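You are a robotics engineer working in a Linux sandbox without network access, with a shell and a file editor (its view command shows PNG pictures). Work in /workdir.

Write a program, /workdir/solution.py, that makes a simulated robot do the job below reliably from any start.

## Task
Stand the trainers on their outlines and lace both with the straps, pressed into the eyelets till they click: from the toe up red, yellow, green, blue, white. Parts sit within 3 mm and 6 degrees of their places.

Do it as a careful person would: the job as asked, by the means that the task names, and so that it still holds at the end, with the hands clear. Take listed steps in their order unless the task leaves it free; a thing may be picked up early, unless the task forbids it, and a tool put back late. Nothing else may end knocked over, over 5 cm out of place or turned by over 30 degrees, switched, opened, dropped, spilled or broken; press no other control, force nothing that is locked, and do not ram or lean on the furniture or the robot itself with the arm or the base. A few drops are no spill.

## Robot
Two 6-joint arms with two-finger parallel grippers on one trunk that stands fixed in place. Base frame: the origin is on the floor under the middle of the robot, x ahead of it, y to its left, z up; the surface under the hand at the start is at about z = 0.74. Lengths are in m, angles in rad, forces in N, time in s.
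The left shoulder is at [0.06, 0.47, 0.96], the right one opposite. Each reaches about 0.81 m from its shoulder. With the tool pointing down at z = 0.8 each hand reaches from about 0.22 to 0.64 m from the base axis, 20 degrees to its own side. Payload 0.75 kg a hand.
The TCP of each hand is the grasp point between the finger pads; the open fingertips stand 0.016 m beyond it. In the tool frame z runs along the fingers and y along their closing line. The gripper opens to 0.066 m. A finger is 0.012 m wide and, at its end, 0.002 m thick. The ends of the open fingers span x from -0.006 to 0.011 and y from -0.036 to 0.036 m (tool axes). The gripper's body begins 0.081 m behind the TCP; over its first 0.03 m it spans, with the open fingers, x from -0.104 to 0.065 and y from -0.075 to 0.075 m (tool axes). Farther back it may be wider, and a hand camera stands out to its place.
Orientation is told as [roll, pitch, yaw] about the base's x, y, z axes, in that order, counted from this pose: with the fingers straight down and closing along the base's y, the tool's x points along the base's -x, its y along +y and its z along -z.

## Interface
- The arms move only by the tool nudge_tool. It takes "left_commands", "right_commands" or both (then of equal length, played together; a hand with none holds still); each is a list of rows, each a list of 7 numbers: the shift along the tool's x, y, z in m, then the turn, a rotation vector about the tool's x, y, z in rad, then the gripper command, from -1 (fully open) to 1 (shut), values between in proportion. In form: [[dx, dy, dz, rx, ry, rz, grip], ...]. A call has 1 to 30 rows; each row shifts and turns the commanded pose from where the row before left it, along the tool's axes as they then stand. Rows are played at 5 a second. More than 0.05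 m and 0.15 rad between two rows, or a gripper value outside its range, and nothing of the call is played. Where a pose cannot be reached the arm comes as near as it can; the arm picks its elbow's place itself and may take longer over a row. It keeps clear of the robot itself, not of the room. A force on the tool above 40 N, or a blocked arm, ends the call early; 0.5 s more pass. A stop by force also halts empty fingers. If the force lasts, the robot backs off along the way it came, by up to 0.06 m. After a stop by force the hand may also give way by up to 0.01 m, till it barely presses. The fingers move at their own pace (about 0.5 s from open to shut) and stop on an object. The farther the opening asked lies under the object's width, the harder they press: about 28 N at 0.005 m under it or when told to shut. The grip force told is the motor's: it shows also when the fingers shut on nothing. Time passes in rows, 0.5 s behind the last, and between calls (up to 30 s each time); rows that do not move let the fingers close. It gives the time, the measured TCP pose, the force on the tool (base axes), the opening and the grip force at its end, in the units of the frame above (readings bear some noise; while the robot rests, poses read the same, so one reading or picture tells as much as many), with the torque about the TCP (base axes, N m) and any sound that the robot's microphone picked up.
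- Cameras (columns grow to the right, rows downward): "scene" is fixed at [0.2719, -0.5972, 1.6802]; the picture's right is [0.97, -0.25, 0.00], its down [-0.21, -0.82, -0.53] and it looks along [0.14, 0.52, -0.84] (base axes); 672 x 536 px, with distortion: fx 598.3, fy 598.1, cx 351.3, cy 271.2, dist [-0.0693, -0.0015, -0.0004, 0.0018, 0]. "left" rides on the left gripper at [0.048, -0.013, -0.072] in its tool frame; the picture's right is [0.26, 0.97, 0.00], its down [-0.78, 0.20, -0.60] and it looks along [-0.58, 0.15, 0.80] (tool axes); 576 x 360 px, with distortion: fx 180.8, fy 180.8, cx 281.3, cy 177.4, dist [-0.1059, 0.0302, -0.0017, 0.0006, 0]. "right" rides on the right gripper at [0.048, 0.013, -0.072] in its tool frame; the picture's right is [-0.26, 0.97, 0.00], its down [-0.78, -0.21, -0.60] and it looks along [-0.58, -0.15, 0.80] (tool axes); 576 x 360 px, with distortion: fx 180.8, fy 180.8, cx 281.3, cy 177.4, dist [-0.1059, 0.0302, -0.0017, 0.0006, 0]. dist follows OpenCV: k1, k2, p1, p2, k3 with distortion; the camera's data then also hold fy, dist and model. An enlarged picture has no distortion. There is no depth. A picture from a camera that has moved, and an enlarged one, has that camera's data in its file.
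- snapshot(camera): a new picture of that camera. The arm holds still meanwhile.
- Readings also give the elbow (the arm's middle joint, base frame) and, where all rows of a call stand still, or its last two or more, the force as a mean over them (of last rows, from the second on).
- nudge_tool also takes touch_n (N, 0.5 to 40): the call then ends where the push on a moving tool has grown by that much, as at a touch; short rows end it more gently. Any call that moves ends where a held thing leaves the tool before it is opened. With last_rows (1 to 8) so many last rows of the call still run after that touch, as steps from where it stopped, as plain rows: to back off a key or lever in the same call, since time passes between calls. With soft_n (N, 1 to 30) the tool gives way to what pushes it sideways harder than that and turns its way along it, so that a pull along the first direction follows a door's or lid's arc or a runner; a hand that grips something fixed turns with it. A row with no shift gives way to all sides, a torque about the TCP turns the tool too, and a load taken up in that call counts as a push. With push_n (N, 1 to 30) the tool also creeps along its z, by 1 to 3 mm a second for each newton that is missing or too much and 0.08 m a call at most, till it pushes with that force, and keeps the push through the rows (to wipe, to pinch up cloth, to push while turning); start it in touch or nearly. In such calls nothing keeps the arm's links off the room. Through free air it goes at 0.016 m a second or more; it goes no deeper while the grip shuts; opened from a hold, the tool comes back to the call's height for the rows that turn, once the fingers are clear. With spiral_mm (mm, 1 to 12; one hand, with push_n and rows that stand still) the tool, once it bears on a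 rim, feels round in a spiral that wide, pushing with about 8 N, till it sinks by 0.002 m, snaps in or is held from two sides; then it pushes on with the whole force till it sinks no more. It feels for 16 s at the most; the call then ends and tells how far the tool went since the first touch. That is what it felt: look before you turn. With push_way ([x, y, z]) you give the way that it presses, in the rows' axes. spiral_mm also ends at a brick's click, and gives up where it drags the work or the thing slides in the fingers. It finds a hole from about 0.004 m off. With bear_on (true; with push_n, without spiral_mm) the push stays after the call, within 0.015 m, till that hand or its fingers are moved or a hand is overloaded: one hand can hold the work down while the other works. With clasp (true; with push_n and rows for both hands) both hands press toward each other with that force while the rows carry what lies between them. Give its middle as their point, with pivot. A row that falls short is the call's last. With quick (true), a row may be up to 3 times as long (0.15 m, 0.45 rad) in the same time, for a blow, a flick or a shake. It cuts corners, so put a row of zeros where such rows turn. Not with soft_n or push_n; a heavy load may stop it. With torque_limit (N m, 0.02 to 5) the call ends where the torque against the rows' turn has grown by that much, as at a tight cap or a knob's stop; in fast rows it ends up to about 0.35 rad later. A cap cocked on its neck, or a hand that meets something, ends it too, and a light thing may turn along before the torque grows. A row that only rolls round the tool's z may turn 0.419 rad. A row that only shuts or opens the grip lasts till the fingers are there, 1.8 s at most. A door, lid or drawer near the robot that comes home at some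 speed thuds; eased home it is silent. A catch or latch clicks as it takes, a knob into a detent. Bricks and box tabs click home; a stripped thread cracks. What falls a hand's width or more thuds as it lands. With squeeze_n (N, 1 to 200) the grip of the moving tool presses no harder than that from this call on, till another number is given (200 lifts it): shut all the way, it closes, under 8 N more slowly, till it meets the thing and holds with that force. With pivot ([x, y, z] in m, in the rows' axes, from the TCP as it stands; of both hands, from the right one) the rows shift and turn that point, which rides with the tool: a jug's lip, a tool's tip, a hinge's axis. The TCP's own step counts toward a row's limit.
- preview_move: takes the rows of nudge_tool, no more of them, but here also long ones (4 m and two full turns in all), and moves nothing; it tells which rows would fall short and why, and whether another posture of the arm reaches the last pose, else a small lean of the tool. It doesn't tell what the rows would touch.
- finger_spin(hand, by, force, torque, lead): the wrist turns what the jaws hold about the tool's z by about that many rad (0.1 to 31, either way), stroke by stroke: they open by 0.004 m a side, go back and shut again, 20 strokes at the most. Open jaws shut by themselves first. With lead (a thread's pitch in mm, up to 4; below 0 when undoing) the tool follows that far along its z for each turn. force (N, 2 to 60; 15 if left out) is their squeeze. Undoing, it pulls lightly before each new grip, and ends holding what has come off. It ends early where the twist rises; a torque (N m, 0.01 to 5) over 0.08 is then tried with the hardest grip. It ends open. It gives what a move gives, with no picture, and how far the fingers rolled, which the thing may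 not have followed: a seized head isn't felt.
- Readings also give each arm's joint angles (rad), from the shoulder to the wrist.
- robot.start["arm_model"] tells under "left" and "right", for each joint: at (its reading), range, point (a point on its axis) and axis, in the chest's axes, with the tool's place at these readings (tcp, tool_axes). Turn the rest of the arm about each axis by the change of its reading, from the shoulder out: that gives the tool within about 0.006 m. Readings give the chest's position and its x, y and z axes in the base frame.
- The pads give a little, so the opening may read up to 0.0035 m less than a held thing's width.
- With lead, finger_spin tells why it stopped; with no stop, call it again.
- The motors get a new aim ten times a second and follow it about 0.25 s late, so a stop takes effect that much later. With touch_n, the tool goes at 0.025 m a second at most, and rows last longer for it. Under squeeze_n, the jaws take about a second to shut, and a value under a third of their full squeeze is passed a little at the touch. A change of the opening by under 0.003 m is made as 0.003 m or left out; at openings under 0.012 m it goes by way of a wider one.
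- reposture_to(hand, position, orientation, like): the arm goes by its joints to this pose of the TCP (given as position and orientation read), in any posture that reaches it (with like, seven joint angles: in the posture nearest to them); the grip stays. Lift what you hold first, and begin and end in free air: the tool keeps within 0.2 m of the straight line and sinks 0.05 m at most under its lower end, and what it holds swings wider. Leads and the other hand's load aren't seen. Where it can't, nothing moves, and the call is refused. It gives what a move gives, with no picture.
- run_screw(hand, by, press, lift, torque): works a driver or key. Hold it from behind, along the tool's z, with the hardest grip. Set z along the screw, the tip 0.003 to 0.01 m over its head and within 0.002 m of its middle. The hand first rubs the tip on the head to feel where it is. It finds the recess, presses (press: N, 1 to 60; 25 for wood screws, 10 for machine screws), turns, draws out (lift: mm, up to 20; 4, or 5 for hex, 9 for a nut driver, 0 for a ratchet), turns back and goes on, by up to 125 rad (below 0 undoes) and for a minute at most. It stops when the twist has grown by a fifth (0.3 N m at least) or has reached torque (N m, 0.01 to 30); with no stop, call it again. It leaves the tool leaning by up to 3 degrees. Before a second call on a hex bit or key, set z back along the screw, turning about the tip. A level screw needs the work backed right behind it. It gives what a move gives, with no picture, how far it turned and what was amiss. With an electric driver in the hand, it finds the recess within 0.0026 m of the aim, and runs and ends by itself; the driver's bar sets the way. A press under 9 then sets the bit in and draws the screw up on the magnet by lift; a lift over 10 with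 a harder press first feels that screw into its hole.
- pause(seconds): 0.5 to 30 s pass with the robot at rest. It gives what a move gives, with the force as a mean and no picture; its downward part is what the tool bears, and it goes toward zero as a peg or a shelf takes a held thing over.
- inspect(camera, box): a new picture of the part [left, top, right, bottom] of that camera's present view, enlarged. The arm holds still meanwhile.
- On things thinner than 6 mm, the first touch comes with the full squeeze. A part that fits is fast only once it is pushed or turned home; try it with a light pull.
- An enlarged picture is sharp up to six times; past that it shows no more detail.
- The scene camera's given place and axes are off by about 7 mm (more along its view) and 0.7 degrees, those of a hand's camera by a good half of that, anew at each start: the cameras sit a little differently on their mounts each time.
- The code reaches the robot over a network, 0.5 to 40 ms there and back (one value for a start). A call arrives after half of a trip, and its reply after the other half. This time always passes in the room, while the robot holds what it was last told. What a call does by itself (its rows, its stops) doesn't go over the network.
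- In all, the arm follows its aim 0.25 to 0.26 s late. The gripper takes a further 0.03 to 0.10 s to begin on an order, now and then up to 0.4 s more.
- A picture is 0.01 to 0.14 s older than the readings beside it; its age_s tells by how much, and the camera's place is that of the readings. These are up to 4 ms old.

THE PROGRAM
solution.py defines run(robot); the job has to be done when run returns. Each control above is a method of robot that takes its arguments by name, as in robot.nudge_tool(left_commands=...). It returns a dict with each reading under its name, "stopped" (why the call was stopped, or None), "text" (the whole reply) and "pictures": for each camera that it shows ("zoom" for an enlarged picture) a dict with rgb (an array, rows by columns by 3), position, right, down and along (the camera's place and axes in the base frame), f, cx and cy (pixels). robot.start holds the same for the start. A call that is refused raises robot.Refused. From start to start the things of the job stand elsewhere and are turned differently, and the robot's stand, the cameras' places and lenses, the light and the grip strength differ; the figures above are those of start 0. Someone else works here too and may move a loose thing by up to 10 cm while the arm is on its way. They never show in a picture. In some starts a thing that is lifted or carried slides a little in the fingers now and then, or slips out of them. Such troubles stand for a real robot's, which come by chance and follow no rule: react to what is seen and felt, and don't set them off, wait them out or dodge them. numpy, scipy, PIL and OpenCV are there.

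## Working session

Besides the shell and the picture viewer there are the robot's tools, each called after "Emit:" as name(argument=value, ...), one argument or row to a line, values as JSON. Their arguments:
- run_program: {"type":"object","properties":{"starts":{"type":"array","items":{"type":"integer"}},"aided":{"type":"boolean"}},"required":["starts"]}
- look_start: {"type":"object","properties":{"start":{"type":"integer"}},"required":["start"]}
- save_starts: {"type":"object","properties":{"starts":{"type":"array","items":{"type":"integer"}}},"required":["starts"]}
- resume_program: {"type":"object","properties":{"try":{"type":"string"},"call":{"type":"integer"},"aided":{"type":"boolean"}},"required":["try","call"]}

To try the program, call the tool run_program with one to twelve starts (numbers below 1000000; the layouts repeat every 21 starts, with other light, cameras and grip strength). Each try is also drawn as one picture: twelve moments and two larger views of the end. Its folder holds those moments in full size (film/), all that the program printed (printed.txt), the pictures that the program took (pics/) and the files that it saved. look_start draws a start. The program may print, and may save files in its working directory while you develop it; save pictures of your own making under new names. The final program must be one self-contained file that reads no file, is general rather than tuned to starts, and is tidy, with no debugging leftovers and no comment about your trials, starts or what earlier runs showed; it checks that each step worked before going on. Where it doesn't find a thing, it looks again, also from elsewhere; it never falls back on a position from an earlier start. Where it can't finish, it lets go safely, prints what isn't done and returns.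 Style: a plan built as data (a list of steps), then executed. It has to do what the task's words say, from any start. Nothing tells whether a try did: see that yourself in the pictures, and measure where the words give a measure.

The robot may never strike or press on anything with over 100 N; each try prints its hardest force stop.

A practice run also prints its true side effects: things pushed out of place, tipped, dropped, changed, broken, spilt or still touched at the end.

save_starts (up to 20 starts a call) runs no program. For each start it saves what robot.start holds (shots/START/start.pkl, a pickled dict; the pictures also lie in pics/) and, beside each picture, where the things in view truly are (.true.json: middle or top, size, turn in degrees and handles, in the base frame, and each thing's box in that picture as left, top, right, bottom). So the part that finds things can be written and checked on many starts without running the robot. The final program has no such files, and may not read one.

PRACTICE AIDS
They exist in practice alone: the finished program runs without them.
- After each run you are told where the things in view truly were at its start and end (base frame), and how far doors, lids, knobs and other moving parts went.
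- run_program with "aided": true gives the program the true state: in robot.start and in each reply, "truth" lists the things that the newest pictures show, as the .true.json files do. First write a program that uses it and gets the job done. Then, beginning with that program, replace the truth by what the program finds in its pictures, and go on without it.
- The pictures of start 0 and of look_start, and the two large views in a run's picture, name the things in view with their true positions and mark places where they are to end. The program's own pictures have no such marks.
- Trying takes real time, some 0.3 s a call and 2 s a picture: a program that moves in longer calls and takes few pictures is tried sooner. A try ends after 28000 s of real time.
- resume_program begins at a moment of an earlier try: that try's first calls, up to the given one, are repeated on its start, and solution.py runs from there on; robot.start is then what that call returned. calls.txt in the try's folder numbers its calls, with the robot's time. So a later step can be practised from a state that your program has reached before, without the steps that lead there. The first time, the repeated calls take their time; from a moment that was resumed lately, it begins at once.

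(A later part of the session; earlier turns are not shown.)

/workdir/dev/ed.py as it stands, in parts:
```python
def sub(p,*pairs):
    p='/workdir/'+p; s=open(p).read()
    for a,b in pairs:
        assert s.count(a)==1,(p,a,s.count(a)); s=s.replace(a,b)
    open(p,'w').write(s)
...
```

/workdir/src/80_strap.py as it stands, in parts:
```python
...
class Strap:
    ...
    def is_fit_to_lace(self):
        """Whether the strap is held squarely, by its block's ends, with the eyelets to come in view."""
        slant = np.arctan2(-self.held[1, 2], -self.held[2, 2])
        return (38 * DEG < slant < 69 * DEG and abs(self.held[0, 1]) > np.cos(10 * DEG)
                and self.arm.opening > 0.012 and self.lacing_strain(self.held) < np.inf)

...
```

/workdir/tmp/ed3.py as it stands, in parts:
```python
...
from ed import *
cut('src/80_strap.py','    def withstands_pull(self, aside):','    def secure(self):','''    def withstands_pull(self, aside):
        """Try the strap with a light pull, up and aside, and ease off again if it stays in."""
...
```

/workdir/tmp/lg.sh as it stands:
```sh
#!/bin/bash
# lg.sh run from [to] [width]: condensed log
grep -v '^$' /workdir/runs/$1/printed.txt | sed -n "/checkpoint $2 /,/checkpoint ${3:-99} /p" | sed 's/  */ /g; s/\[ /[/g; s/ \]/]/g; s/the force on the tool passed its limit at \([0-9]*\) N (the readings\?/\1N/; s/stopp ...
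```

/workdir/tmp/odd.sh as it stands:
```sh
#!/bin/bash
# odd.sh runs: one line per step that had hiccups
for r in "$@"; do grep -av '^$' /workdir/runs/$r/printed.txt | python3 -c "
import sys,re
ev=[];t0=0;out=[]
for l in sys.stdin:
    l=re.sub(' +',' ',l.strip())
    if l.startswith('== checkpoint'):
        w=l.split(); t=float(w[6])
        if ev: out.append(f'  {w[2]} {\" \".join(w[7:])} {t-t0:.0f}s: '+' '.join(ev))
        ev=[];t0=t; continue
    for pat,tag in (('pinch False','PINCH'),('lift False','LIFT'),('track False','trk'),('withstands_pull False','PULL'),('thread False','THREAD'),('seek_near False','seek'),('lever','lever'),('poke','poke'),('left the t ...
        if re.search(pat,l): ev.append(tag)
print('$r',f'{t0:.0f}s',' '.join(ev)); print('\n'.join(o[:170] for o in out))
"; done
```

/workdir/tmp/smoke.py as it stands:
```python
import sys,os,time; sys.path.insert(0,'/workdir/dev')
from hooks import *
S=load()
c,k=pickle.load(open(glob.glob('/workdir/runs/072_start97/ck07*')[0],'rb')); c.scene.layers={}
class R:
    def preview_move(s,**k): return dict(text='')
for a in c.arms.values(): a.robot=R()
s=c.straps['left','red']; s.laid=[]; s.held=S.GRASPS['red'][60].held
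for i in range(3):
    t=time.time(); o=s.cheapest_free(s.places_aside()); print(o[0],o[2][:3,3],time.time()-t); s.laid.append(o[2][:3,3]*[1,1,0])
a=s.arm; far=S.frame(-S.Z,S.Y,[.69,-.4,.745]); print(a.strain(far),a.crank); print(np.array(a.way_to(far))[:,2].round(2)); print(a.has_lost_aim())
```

```bash
cd /workdir; grep -n "hold" dev/tracer.py | head; grep -a "measure \[" runs/074_start131/printed.txt | sed 's/  */ /g' | cut -c1-150 | sed -n 15,34p
```

```text
71:    def hold(r,s,*a,**k):
72:        last['h']=f'{r is not None} w{s.arm.opening*1e3:.1f} {show(s,"hold")} '+six(S,S.inverse(last["g"].held),S.inverse(s.held))
74:    wrap(S.Strap,'check_hold',hold)
79:    wrap(S.Strap,'measure',lambda r,s:'None' if r is None else f'{(r[:3]*1e3).round(1)} {np.degrees(r[3:]).round(1)} {"shoe" if s.eyelets_seen else "BLIND"} '+six(S,s.trainer.place,s.trainer.pose)+' hold '+last['h'])
262s measure [-1.1 16.9 19.1] [-0.6 0.5 0.1] shoe [ 1. 1.3 -2.3] [ 0.4 -0.3 -0.4] hold True w15.0 sup 0.95/275 [ 0. 0.5 -4.4] [-1.8 -0.2 -0.1]
264s measure [ 2. 8.8 15.1] [-0.4 0.5 0.3] shoe [ 0.8 1.2 -2.4] [ 0.3 -0.2 -0.4] hold True w15.0 sup 0.91/279 [ 0. 0.5 -4.4] [-1.9 -0.1 -0.2]
266s measure [ 1.2 1.5 11.8] [ 0.2 0.2 -0. ] shoe [ 0.9 1.3 -2.3] [ 0.4 -0.2 -0.4] hold True w15.0 sup 0.94/274 [ 0. 0.5 -4.4] [-1.7 -0.1 -0.2]
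267s measure [ 0.2 0. 11.3] [-0.2 0. -0.1] shoe [ 0.8 1.4 -2.3] [ 0.4 -0.1 -0.4] hold True w15.0 sup 0.91/258 [ 0.1 0.6 -4.4] [-1.6 -0.1 -0.2]
269s measure [-0.6 -0.9 1.1] [-1. -0.1 -0.3] shoe [ 0.7 0.7 -2.7] [ 0.3 -0.2 -0.1] hold True w15.0 sup 0.86/232 [ 0.1 0.5 -4.3] [-2.4 -0.2 -0.2]
273s measure [ 0. -1.3 -0.5] [-2.5 0.1 -0.6] shoe [-3.2 -1.2 -0.8] [0.7 0.6 0.4] hold True w15.0 sup 0.79/179 [ 0. -1.6 1.2] [-4.3 -0.9 0.3]
274s measure [-0.1 -1. -0.2] [-2. 0. -0.3] shoe [-0.9 -1. -2.2] [ 0.7 -0.3 0.1] hold True w15.0 sup 0.80/192 [ 0.1 -1.9 1.1] [-4.6 -0.8 0.4]
395s measure [ 1.5 15. 23.2] [-1.8 0.1 -1.2] shoe [-0.5 0.2 -1.5] [ 0. -0.3 0.5] hold True w15.0 sup 0.97/241 [ 0.4 -0.5 -0.8] [-2.7 -0.6 -1.2]
397s measure [-0.6 4.3 16.9] [-0.6 0. -0. ] shoe [-0.6 0.5 -1.4] [-0. -0.2 0.4] hold True w15.0 sup 0.93/229 [ 0.4 -0.5 -0.7] [-3.1 -0.4 -1.4]
398s measure [-0.9 1. 11.3] [ 0. 0.2 -0. ] shoe [-0.6 0.7 -1.5] [ 0. -0.2 0.6] hold True w15.0 sup 0.90/240 [ 0.4 -0.3 -0.6] [-3.2 -0.5 -1.5]
400s measure [-1. -0.1 11.3] [-0.1 0. -0.3] shoe [-0.8 0.6 -1.6] [ 0. -0.2 0.6] hold True w15.0 sup 0.90/240 [ 0.4 -0.2 -0.6] [-3.2 -0.5 -1.7]
402s measure [ 0. -0.6 2.5] [-0.3 -0.2 0.5] shoe [-0.6 0.5 -1.6] [-0. -0.3 0.5] hold True w15.0 sup 0.88/246 [ 0.4 -0.3 -0.6] [-3.4 -0.5 -1.1]
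405s measure [ 0.1 -1. -0.2] [-2.2 0.1 0.5] shoe [-0.5 0.3 0.4] [-0.9 -1.1 0.7] hold True w15.0 sup 0.78/203 [ 0. -1.3 0.3] [-6.6 0.6 -1.2]
406s measure [ 0. -1. -0.1] [-2.4 0.1 0.7] shoe [-0.1 0.1 -0.3] [-1. -1.1 0.7] hold True w15.0 sup 0.79/205 [-0. -1.3 0.2] [-6.7 0.7 -1. ]
443s measure [ 2.1 10. 27.7] [-5.1 -1. 0.5] shoe [-0.6 -1.1 -2.4] [ 0.4 -0.3 -0. ] hold True w14.8 sup 0.96/223 [-0.1 -4.7 -0.6] [-7.1 -0.3 0.2]
444s measure [ 1.2 6. 14.6] [-0.6 0. 0.7] shoe [-0.7 -1.3 -2.4] [ 0.3 -0.3 -0.2] hold True w14.8 sup 0.94/261 [-0.1 -4.5 -0.5] [-7.5 -0.4 0.7]
446s measure [-0.4 0.2 12.2] [-0.1 0.1 -0.2] shoe [-0.6 -1. -2.3] [ 0.4 -0.4 0. ] hold True w14.8 sup 0.94/249 [-0. -4.4 -0.4] [-7.6 -0.3 0.3]
448s measure [-0.5 -1.4 1.2] [ 0.1 -0.5 -0.1] shoe [-0.5 -0.8 -2.8] [ 0.5 -0.3 0.2] hold True w14.8 sup 0.83/229 [ 0.1 -4. -0.4] [-6.8 -0.8 0.7]
451s measure [-0. -1.2 -0.2] [-1.8 0.3 -0.7] shoe [-1.3 -0.5 -1.4] [ 1.2 -0.4 0.3] hold True w15.0 sup 0.76/144 [ 0.1 -6.4 5.7] [-9.9 -0.8 0.1]
453s measure [-0.1 -1.1 -0.2] [-1.6 -0. -0.5] shoe [-0.4 -1.1 -2.3] [ 0.8 -0.4 0.2] hold True w15.0 sup 0.74/160 [ 0.1 -6.3 5.6] [-9.2 -0.7 0.2]
```

```bash
cd /workdir; python3 - <<'E'
import sys; sys.path.insert(0,'dev')
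from ed import *
sub('src/80_strap.py',
('''        return (38 * DEG < slant < 69 * DEG and abs(self.held[0, 1]) > np.cos(10 * DEG)
''','''        return (38 * DEG < slant < 69 * DEG and abs(self.held[0, 1]) > np.cos(10 * DEG) and self.held[1, 3] < 2 * MM
'''))
E
awk 'length>120' src/*.py; python3 tmp/smoke.py 2>&1 | tail -3; free -m
```

```text
inf 0.19589177329358246
[2.26 2.18 2.1  2.02 1.93 1.85 1.77 1.68 1.6  1.52 1.44 1.35 1.27 1.19 1.11 1.02 0.94 0.86 0.77 0.69 0.61 0.55 0.55 0.55 0.55 0.55 0.55 0.54 0.48 0.42 0.36 0.3 ]
False
               total        used        free      shared  buff/cache   available
Mem:            3984         429        3157          13         693        3555
Swap:              0           0           0
```

Emit:
run_program(
  starts=[98,140,148,151,165,152,143,138,150],
)

```text
start 98: the program ran to its end; ended at 1203 s after 1011 calls; force stops 6, the hardest at 46 N; side effects: none; picture: runs/075_start98/film.png
truly, at the start (base frame, m): washed left trainer middle [0.558, -0.249, 0.801], turned 88.0 degrees; washed right trainer middle [0.586, 0.19, 0.801], turned 91.0 degrees; red lace strap middle [0.525, -0.363, 0.757], turned -90.0 degrees; yellow lace strap middle [0.605, -0.363, 0.757], turned -90.0 degrees; green lace strap middle [0.487, -0.361, 0.758], turned 119.0 degrees; blue lace strap middle [0.69, -0.392, 0.744], turned 66.0 degrees; white lace strap middle [0.334, -0.233, 0.744], turned 56.0 degrees; red lace strap middle [0.64, 0.316, 0.744], turned -55.0 degrees; yellow lace strap middle [0.268, 0.18, 0.744], turned 51.0 degrees; green lace strap middle [0.634, 0.395, 0.744], turned 1.0 degrees; blue lace strap middle [0.332, 0.034, 0.744], turned -90.0 degrees; white lace strap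 middle [0.525, 0.303, 0.757], turned -90.0 degrees; tongue of the washed left trainer middle [0.56, -0.252, 0.828], turned to -0.0 degrees (shut 0.0, open 50.0); tongue of the washed right trainer middle [0.588, 0.191, 0.828], turned to -0.0 degrees (shut 0.0, open 50.0); pleated air filter middle [0.435, -0.53, 0.75], turned -90.0 degrees; blue foam bottle middle [0.53, 0.415, 0.793], turned -90.0 degrees
truly, at the end (base frame, m): washed left trainer middle [0.56, -0.097, 0.813], turned 89.0 degrees; washed right trainer middle [0.56, 0.038, 0.813], turned 91.0 degrees; red lace strap middle [0.525, -0.098, 0.836], turned -92.0 degrees; yellow lace strap middle [0.541, -0.098, 0.845], turned -91.0 degrees; green lace strap middle [0.557, -0.099, 0.854], turned -91.0 degrees; blue lace strap middle [0.573, -0.099, 0.863], turned 89.0 degrees; white lace strap middle [0.589, -0.099, 0.87], turned 89.0 degrees; red lace strap middle [0.526, 0.038, 0.836], turned 91.0 degrees; yellow lace strap middle [0.542, 0.039, 0.845], turned 91.0 degrees; green lace strap middle [0.558, 0.04, 0.854], turned 92.0 degrees; blue lace strap middle [0.574, 0.04, 0.863], turned 91.0 degrees; white lace strap middle [0.59, 0.04, 0.87], turned 92.0 degrees
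truly, parts that move: tongue of the washed left trainer turns from 0 (shut) to 50 (open) degrees: -0 at the start, -0 to -0 on the way, -0 at the end; tongue of the washed right trainer turns from 0 (shut) to 50 (open) degrees: -0 at the start, -0 to -0 on the way, -0 at the end

start 140: the program ran to its end; ended at 906 s after 728 calls; force stops 8, the hardest at 40 N; side effects: none; picture: runs/075_start140/film.png
truly, at the start (base frame, m): washed left trainer middle [0.558, -0.249, 0.801], turned 88.0 degrees; washed right trainer middle [0.586, 0.19, 0.801], turned 91.0 degrees; red lace strap middle [0.525, -0.363, 0.757], turned -90.0 degrees; yellow lace strap middle [0.605, -0.363, 0.757], turned -90.0 degrees; green lace strap middle [0.487, -0.361, 0.758], turned 119.0 degrees; blue lace strap middle [0.69, -0.392, 0.744], turned 66.0 degrees; white lace strap middle [0.334, -0.233, 0.744], turned 56.0 degrees; red lace strap middle [0.64, 0.316, 0.744], turned -55.0 degrees; yellow lace strap middle [0.268, 0.18, 0.744], turned 51.0 degrees; green lace strap middle [0.634, 0.395, 0.744], turned 1.0 degrees; blue lace strap middle [0.332, 0.034, 0.744], turned -90.0 degrees; white lace strap middle [0.525, 0.303, 0.757], turned -90.0 degrees; tongue of the washed left trainer middle [0.56, -0.252, 0.828], turned to -0.0 degrees (shut 0.0, open 50.0); tongue of the washed right trainer middle [0.588, 0.191, 0.828], turned to -0.0 degrees (shut 0.0, open 50.0); cartridge cap middle [0.6, -0.457, 0.753], turned -90.0 degrees; pleated air filter middle [0.435, -0.53, 0.75], turned -90.0 degrees
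truly, at the end (base frame, m): washed left trainer middle [0.558, -0.098, 0.813], turned 89.0 degrees; washed right trainer middle [0.558, 0.038, 0.813], turned 90.0 degrees; red lace strap middle [0.524, -0.099, 0.836], turned -91.0 degrees; yellow lace strap middle [0.54, -0.1, 0.845], turned -92.0 degrees; green lace strap middle [0.556, -0.1, 0.854], turned -91.0 degrees; blue lace strap middle [0.572, -0.1, 0.863], turned 89.0 degrees; white lace strap middle [0.588, -0.1, 0.87], turned 89.0 degrees; red lace strap middle [0.524, 0.039, 0.836], turned 91.0 degrees; yellow lace strap middle [0.54, 0.04, 0.845], turned 91.0 degrees; green lace strap middle [0.556, 0.04, 0.854], turned 90.0 degrees; blue lace strap middle [0.572, 0.04, 0.863], turned 91.0 degrees; white lace strap middle [0.588, 0.04, 0.87], turned 91.0 degrees
truly, parts that move: tongue of the washed left trainer turns from 0 (shut) to 50 (open) degrees: -0 at the start, -0 to -0 on the way, -0 at the end; tongue of the washed right trainer turns from 0 (shut) to 50 (open) degrees: -0 at the start, -0 to -0 on the way, -0 at the end

start 148: the program ran to its end; ended at 1071 s after 876 calls; force stops 6, the hardest at 40 N; side effects: none; picture: runs/075_start148/film.png
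truly, at the start (base frame, m): washed left trainer middle [0.539, -0.234, 0.801], turned 87.0 degrees; washed right trainer middle [0.557, 0.178, 0.801], turned 85.0 degrees; red lace strap middle [0.387, -0.376, 0.744], turned 69.0 degrees; yellow lace strap middle [0.7, -0.358, 0.744], turned -69.0 degrees; green lace strap middle [0.445, -0.363, 0.757], turned -90.0 degrees; blue lace strap middle [0.315, -0.248, 0.744], turned -134.0 degrees; white lace strap middle [0.355, -0.094, 0.744], turned 69.0 degrees; red lace strap middle [0.35, 0.267, 0.744], turned -56.0 degrees; yellow lace strap middle [0.332, 0.149, 0.744], turned -149.0 degrees; green lace strap middle [0.509, 0.356, 0.744], turned -2.0 degrees; blue lace strap middle [0.631, 0.4, 0.744], turned 39.0 degrees; white lace strap middle [0.663, 0.298, 0.744], turned -22.0 degrees; tongue of the washed left trainer middle [0.54, -0.236, 0.828], turned to -0.0 degrees (shut 0.0, open 50.0); tongue of the washed right trainer middle [0.559, 0.179, 0.828], turned to -0.0 degrees (shut 0.0, open 50.0); blue foam bottle middle [0.53, 0.415, 0.793], turned -90.0 degrees; cartridge cap middle [0.6, -0.457, 0.753], turned -90.0 degrees
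truly, at the end (base frame, m): washed left trainer middle [0.558, -0.098, 0.813], turned 89.0 degrees; washed right trainer middle [0.562, 0.039, 0.813], turned 88.0 degrees; red lace strap middle [0.524, -0.099, 0.836], turned 89.0 degrees; yellow lace strap middle [0.54, -0.1, 0.845], turned 89.0 degrees; green lace strap middle [0.556, -0.1, 0.854], turned -91.0 degrees; blue lace strap middle [0.572, -0.1, 0.863], turned 89.0 degrees; white lace strap middle [0.588, -0.101, 0.87], turned 89.0 degrees; red lace strap middle [0.528, 0.041, 0.836], turned 90.0 degrees; yellow lace strap middle [0.544, 0.041, 0.845], turned 90.0 degrees; green lace strap middle [0.56, 0.041, 0.854], turned 90.0 degrees; blue lace strap middle [0.576, 0.041, 0.863], turned 89.0 degrees; white lace strap middle [0.592, 0.04, 0.87], turned 90.0 degrees
truly, parts that move: tongue of the washed left trainer turns from 0 (shut) to 50 (open) degrees: -0 at the start, -0 to -0 on the way, -0 at the end; tongue of the washed right trainer turns from 0 (shut) to 50 (open) degrees: -0 at the start, -0 to -0 on the way, -0 at the end

start 151: the program ran to its end; ended at 926 s after 764 calls; force stops 4, the hardest at 40 N; side effects: none; picture: runs/075_start151/film.png
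truly, at the start (base frame, m): washed left trainer middle [0.56, -0.246, 0.801], turned 90.0 degrees; washed right trainer middle [0.573, 0.187, 0.801], turned 93.0 degrees; red lace strap middle [0.427, -0.386, 0.757], turned -22.0 degrees; yellow lace strap middle [0.282, -0.165, 0.744], turned 78.0 degrees; green lace strap middle [0.282, -0.275, 0.744], turned 24.0 degrees; blue lace strap middle [0.723, -0.373, 0.744], turned 47.0 degrees; white lace strap middle [0.41, -0.334, 0.744], turned 51.0 degrees; red lace strap middle [0.339, 0.174, 0.744], turned 175.0 degrees; yellow lace strap middle [0.363, 0.299, 0.744], turned 125.0 degrees; green lace strap middle [0.605, 0.303, 0.757], turned -90.0 degrees; blue lace strap middle [0.728, 0.288, 0.744], turned -9.0 degrees; white lace strap middle [0.621, 0.401, 0.744], turned -100.0 degrees; tongue of the washed left trainer middle [0.562, -0.248, 0.828], turned to -0.0 degrees (shut 0.0, open 50.0); tongue of the washed right trainer middle [0.575, 0.189, 0.828], turned to -0.0 degrees (shut 0.0, open 50.0); cartridge cap middle [0.6, -0.457, 0.753], turned -90.0 degrees; pleated air filter middle [0.435, -0.53, 0.75], turned -90.0 degrees
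truly, at the end (base frame, m): washed left trainer middle [0.558, -0.099, 0.813], turned 90.0 degrees; washed right trainer middle [0.559, 0.038, 0.813], turned 91.0 degrees; red lace strap middle [0.524, -0.1, 0.836], turned -92.0 degrees; yellow lace strap middle [0.54, -0.1, 0.845], turned 90.0 degrees; green lace strap middle [0.556, -0.101, 0.854], turned 88.0 degrees; blue lace strap middle [0.572, -0.101, 0.863], turned 89.0 degrees; white lace strap middle [0.588, -0.101, 0.87], turned 89.0 degrees; red lace strap middle [0.525, 0.039, 0.836], turned 91.0 degrees; yellow lace strap middle [0.541, 0.039, 0.845], turned 92.0 degrees; green lace strap middle [0.557, 0.04, 0.854], turned -88.0 degrees; blue lace strap middle [0.573, 0.04, 0.863], turned 91.0 degrees; white lace strap middle [0.589, 0.04, 0.87], turned 92.0 degrees
truly, parts that move: tongue of the washed left trainer turns from 0 (shut) to 50 (open) degrees: -0 at the start, -0 to -0 on the way, -0 at the end; tongue of the washed right trainer turns from 0 (shut) to 50 (open) degrees: -0 at the start, -0 to -0 on the way, -0 at the end

start 165: the program ran to its end; ended at 1341 s after 1052 calls; force stops 24, the hardest at 51 N; side effects: none; picture: runs/075_start165/film.png
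truly, at the start (base frame, m): washed left trainer middle [0.568, -0.237, 0.801], turned 92.0 degrees; washed right trainer middle [0.594, 0.177, 0.801], turned 96.0 degrees; red lace strap middle [0.279, -0.251, 0.744], turned -65.0 degrees; green lace strap middle [0.377, -0.248, 0.744], turned -79.0 degrees; blue lace strap middle [0.445, -0.361, 0.758], turned -108.0 degrees; white lace strap middle [0.295, -0.332, 0.744], turned 142.0 degrees; red lace strap middle [0.731, 0.298, 0.744], turned -63.0 degrees; yellow lace strap middle [0.47, 0.304, 0.758], turned 76.0 degrees; green lace strap middle [0.615, 0.422, 0.744], turned -57.0 degrees; blue lace strap middle [0.301, 0.287, 0.744], turned -145.0 degrees; white lace strap middle [0.274, 0.208, 0.744], turned -27.0 degrees; tongue of the washed right trainer middle [0.596, 0.178, 0.828], turned to -0.0 degrees (shut 0.0, open 50.0); tongue of the washed left trainer middle [0.57, -0.239, 0.828], turned to -0.0 degrees (shut 0.0, open 50.0); blue foam bottle middle [0.53, 0.415, 0.793], turned -90.0 degrees
truly, at the end (base frame, m): washed left trainer middle [0.559, -0.097, 0.813], turned 89.0 degrees; washed right trainer middle [0.558, 0.036, 0.813], turned 90.0 degrees; red lace strap middle [0.524, -0.098, 0.836], turned -91.0 degrees; yellow lace strap middle [0.54, -0.098, 0.845], turned 88.0 degrees; green lace strap middle [0.556, -0.099, 0.854], turned 89.0 degrees; blue lace strap middle [0.573, -0.099, 0.863], turned 88.0 degrees; white lace strap middle [0.589, -0.099, 0.87], turned 90.0 degrees; red lace strap middle [0.524, 0.038, 0.836], turned 91.0 degrees; yellow lace strap middle [0.54, 0.038, 0.845], turned -89.0 degrees; green lace strap middle [0.556, 0.039, 0.854], turned 91.0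 degrees; blue lace strap middle [0.572, 0.039, 0.863], turned 91.0 degrees; white lace strap middle [0.588, 0.039, 0.87], turned 90.0 degrees
truly, parts that move: tongue of the washed right trainer turns from 0 (shut) to 50 (open) degrees: -0 at the start, -0 to -0 on the way, -0 at the end; tongue of the washed left trainer turns from 0 (shut) to 50 (open) degrees: -0 at the start, -0 to -0 on the way, -0 at the end

start 152: the program ran to its end; ended at 1765 s after 1447 calls; force stops 14, the hardest at 46 N; side effects: none; picture: runs/075_start152/film.png
truly, at the start (base frame, m): washed left trainer middle [0.592, -0.227, 0.801], turned 90.0 degrees; washed right trainer middle [0.588, 0.183, 0.801], turned 90.0 degrees; red lace strap middle [0.68, -0.34, 0.744], turned -115.0 degrees; yellow lace strap middle [0.605, -0.363, 0.757], turned -90.0 degrees; green lace strap middle [0.385, -0.236, 0.744], turned -45.0 degrees; blue lace strap middle [0.512, -0.359, 0.758], turned -96.0 degrees; white lace strap middle [0.485, -0.363, 0.757], turned -90.0 degrees; red lace strap middle [0.666, 0.317, 0.744], turned -172.0 degrees; yellow lace strap middle [0.388, 0.356, 0.744], turned -154.0 degrees; green lace strap middle [0.623, 0.379, 0.744], turned -180.0 degrees; blue lace strap middle [0.352, 0.25, 0.744], turned 124.0 degrees; white lace strap middle [0.525, 0.303, 0.757], turned -90.0 degrees; tongue of the washed left trainer middle [0.593, -0.229, 0.828], turned to -0.0 degrees (shut 0.0, open 50.0); tongue of the washed right trainer middle [0.59, 0.184, 0.828], turned to -0.0 degrees (shut 0.0, open 50.0); pleated air filter middle [0.435, -0.53, 0.75], turned -90.0 degrees
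truly, at the end (base frame, m): washed left trainer middle [0.558, -0.097, 0.813], turned 90.0 degrees; washed right trainer middle [0.558, 0.037, 0.813], turned 90.0 degrees; red lace strap middle [0.524, -0.098, 0.836], turned 89.0 degrees; yellow lace strap middle [0.54, -0.099, 0.845], turned -91.0 degrees; green lace strap middle [0.556, -0.099, 0.854], turned 89.0 degrees; blue lace strap middle [0.572, -0.099, 0.863], turned -91.0 degrees; white lace strap middle [0.588, -0.099, 0.87], turned 89.0 degrees; red lace strap middle [0.524, 0.038, 0.836], turned -89.0 degrees; yellow lace strap middle [0.54, 0.039, 0.845], turned -89.0 degrees; green lace strap middle [0.556, 0.039, 0.854], turned -89.0 degrees; blue lace strap middle [0.572, 0.039, 0.863], turned 91.0 degrees; white lace strap middle [0.588, 0.039, 0.87], turned 90.0 degrees
truly, parts that move: tongue of the washed left trainer turns from 0 (shut) to 50 (open) degrees: -0 at the start, -0 to -0 on the way, -0 at the end; tongue of the washed right trainer turns from 0 (shut) to 50 (open) degrees: -0 at the start, -0 to -0 on the way, -0 at the end

start 143: the program ran to its end; ended at 1009 s after 859 calls; force stops 2, the hardest at 40 N; side effects: none; picture: runs/075_start143/film.png
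truly, at the start (base frame, m): washed left trainer middle [0.58, -0.241, 0.801], turned 89.0 degrees; washed right trainer middle [0.556, 0.181, 0.801], turned 91.0 degrees; red lace strap middle [0.337, -0.104, 0.744], turned 40.0 degrees; yellow lace strap middle [0.649, -0.339, 0.744], turned 59.0 degrees; green lace strap middle [0.439, -0.339, 0.757], turned 20.0 degrees; blue lace strap middle [0.565, -0.363, 0.757], turned -90.0 degrees; white lace strap middle [0.294, -0.277, 0.744], turned 144.0 degrees; red lace strap middle [0.321, 0.269, 0.744], turned -137.0 degrees; yellow lace strap middle [0.582, 0.427, 0.744], turned 94.0 degrees; green lace strap middle [0.605, 0.303, 0.757], turned -90.0 degrees; blue lace strap middle [0.324, 0.128, 0.744], turned 52.0 degrees; tongue of the washed right trainer middle [0.557, 0.182, 0.828], turned to -0.0 degrees (shut 0.0, open 50.0); tongue of the washed left trainer middle [0.581, -0.243, 0.828], turned to -0.0 degrees (shut 0.0, open 50.0)
truly, at the end (base frame, m): washed left trainer middle [0.558, -0.098, 0.813], turned 89.0 degrees; washed right trainer middle [0.558, 0.037, 0.813], turned 90.0 degrees; red lace strap middle [0.524, -0.1, 0.836], turned 89.0 degrees; yellow lace strap middle [0.54, -0.1, 0.845], turned 88.0 degrees; green lace strap middle [0.556, -0.1, 0.854], turned 89.0 degrees; blue lace strap middle [0.572, -0.101, 0.863], turned -91.0 degrees; white lace strap middle [0.588, -0.101, 0.87], turned 89.0 degrees; red lace strap middle [0.524, 0.039, 0.836], turned 91.0 degrees; yellow lace strap middle [0.54, 0.039, 0.845], turned 91.0 degrees; green lace strap middle [0.556, 0.04, 0.854], turned -89.0 degrees; blue lace strap middle [0.572, 0.04, 0.863], turned 90.0 degrees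; white lace strap middle [0.588, 0.04, 0.87], turned 91.0 degrees
truly, parts that move: tongue of the washed right trainer turns from 0 (shut) to 50 (open) degrees: -0 at the start, -0 to -0 on the way, -0 at the end; tongue of the washed left trainer turns from 0 (shut) to 50 (open) degrees: -0 at the start, -0 to -0 on the way, -0 at the end

start 138: the program ran to its end; ended at 956 s after 810 calls; force stops 4, the hardest at 40 N; side effects: none; picture: runs/075_start138/film.png
truly, at the start (base frame, m): washed left trainer middle [0.445, -0.228, 0.801], turned 89.0 degrees; washed right trainer middle [0.596, 0.17, 0.801], turned 88.0 degrees; red lace strap middle [0.667, -0.349, 0.744], turned -110.0 degrees; yellow lace strap middle [0.328, -0.353, 0.744], turned 84.0 degrees; green lace strap middle [0.322, -0.022, 0.744], turned 117.0 degrees; blue lace strap middle [0.573, -0.32, 0.757], turned -23.0 degrees; white lace strap middle [0.681, -0.203, 0.744], turned -100.0 degrees; red lace strap middle [0.565, 0.303, 0.757], turned -90.0 degrees; yellow lace strap middle [0.697, 0.283, 0.744], turned 114.0 degrees; green lace strap middle [0.316, 0.133, 0.744], turned 74.0 degrees; tongue of the washed left trainer middle [0.447, -0.23, 0.828], turned to -0.0 degrees (shut 0.0, open 50.0); tongue of the washed right trainer middle [0.597, 0.171, 0.828], turned to -0.0 degrees (shut 0.0, open 50.0); pleated air filter middle [0.435, -0.53, 0.75], turned -90.0 degrees; filter grille middle [0.518, -0.53, 0.747], turned -90.0 degrees; cartridge cap middle [0.6, -0.457, 0.753], turned -90.0 degrees; shoe nozzle middle [0.613, -0.534, 0.774], turned -110.0 degrees
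truly, at the end (base frame, m): washed left trainer middle [0.56, -0.097, 0.813], turned 89.0 degrees; washed right trainer middle [0.559, 0.038, 0.813], turned 90.0 degrees; red lace strap middle [0.526, -0.098, 0.836], turned 89.0 degrees; yellow lace strap middle [0.542, -0.099, 0.845], turned 89.0 degrees; green lace strap middle [0.558, -0.099, 0.854], turned 88.0 degrees; blue lace strap middle [0.574, -0.1, 0.863], turned -92.0 degrees; white lace strap middle [0.59, -0.1, 0.87], turned 90.0 degrees; red lace strap middle [0.525, 0.04, 0.836], turned -90.0 degrees; yellow lace strap middle [0.541, 0.04, 0.845], turned 90.0 degrees; green lace strap middle [0.557, 0.04, 0.854], turned 90.0 degrees; blue lace strap middle [0.573, 0.04, 0.863], turned 89.0 degrees; white lace strap middle [0.589, 0.04, 0.87], turned 90.0 degrees
truly, parts that move: tongue of the washed left trainer turns from 0 (shut) to 50 (open) degrees: -0 at the start, -0 to -0 on the way, -0 at the end; tongue of the washed right trainer turns from 0 (shut) to 50 (open) degrees: -0 at the start, -0 to -0 on the way, -0 at the end

start 150: the program ran to its end; ended at 939 s after 799 calls; force stops 3, the hardest at 40 N; side effects: none; picture: runs/075_start150/film.png
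truly, at the start (base frame, m): washed left trainer middle [0.524, -0.239, 0.801], turned 90.0 degrees; washed right trainer middle [0.557, 0.175, 0.801], turned 89.0 degrees; red lace strap middle [0.525, -0.363, 0.757], turned -90.0 degrees; yellow lace strap middle [0.605, -0.363, 0.757], turned -90.0 degrees; green lace strap middle [0.445, -0.363, 0.757], turned -90.0 degrees; blue lace strap middle [0.754, -0.291, 0.744], turned -87.0 degrees; white lace strap middle [0.354, -0.347, 0.744], turned 105.0 degrees; red lace strap middle [0.669, 0.289, 0.744], turned 88.0 degrees; yellow lace strap middle [0.394, 0.285, 0.744], turned 110.0 degrees; green lace strap middle [0.605, 0.303, 0.757], turned -90.0 degrees; blue lace strap middle [0.323, 0.226, 0.744], turned -124.0 degrees; white lace strap middle [0.632, 0.399, 0.744], turned 156.0 degrees; tongue of the washed left trainer middle [0.525, -0.241, 0.828], turned to -0.0 degrees (shut 0.0, open 50.0); tongue of the washed right trainer middle [0.559, 0.176, 0.828], turned to -0.0 degrees (shut 0.0, open 50.0); pleated air filter middle [0.435, -0.53, 0.75], turned -90.0 degrees; cartridge cap middle [0.6, -0.457, 0.753], turned -90.0 degrees
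truly, at the end (base frame, m): washed left trainer middle [0.559, -0.099, 0.813], turned 90.0 degrees; washed right trainer middle [0.559, 0.038, 0.813], turned 90.0 degrees; red lace strap middle [0.525, -0.1, 0.836], turned -91.0 degrees; yellow lace strap middle [0.541, -0.101, 0.845], turned -91.0 degrees; green lace strap middle [0.557, -0.101, 0.854], turned 90.0 degrees; blue lace strap middle [0.573, -0.101, 0.863], turned 90.0 degrees; white lace strap middle [0.589, -0.101, 0.87], turned 89.0 degrees; red lace strap middle [0.525, 0.039, 0.836], turned 91.0 degrees; yellow lace strap middle [0.541, 0.04, 0.845], turned 90.0 degrees; green lace strap middle [0.557, 0.04, 0.854], turned -90.0 degrees; blue lace strap middle [0.573, 0.04, 0.863], turned 90.0 degrees; white lace strap middle [0.589, 0.04, 0.87], turned 89.0 degrees
truly, parts that move: tongue of the washed left trainer turns from 0 (shut) to 50 (open) degrees: -0 at the start, -0 to -0 on the way, -0 at the end; tongue of the washed right trainer turns from 0 (shut) to 50 (open) degrees: -0 at the start, -0 to -0 on the way, -0 at the end
```

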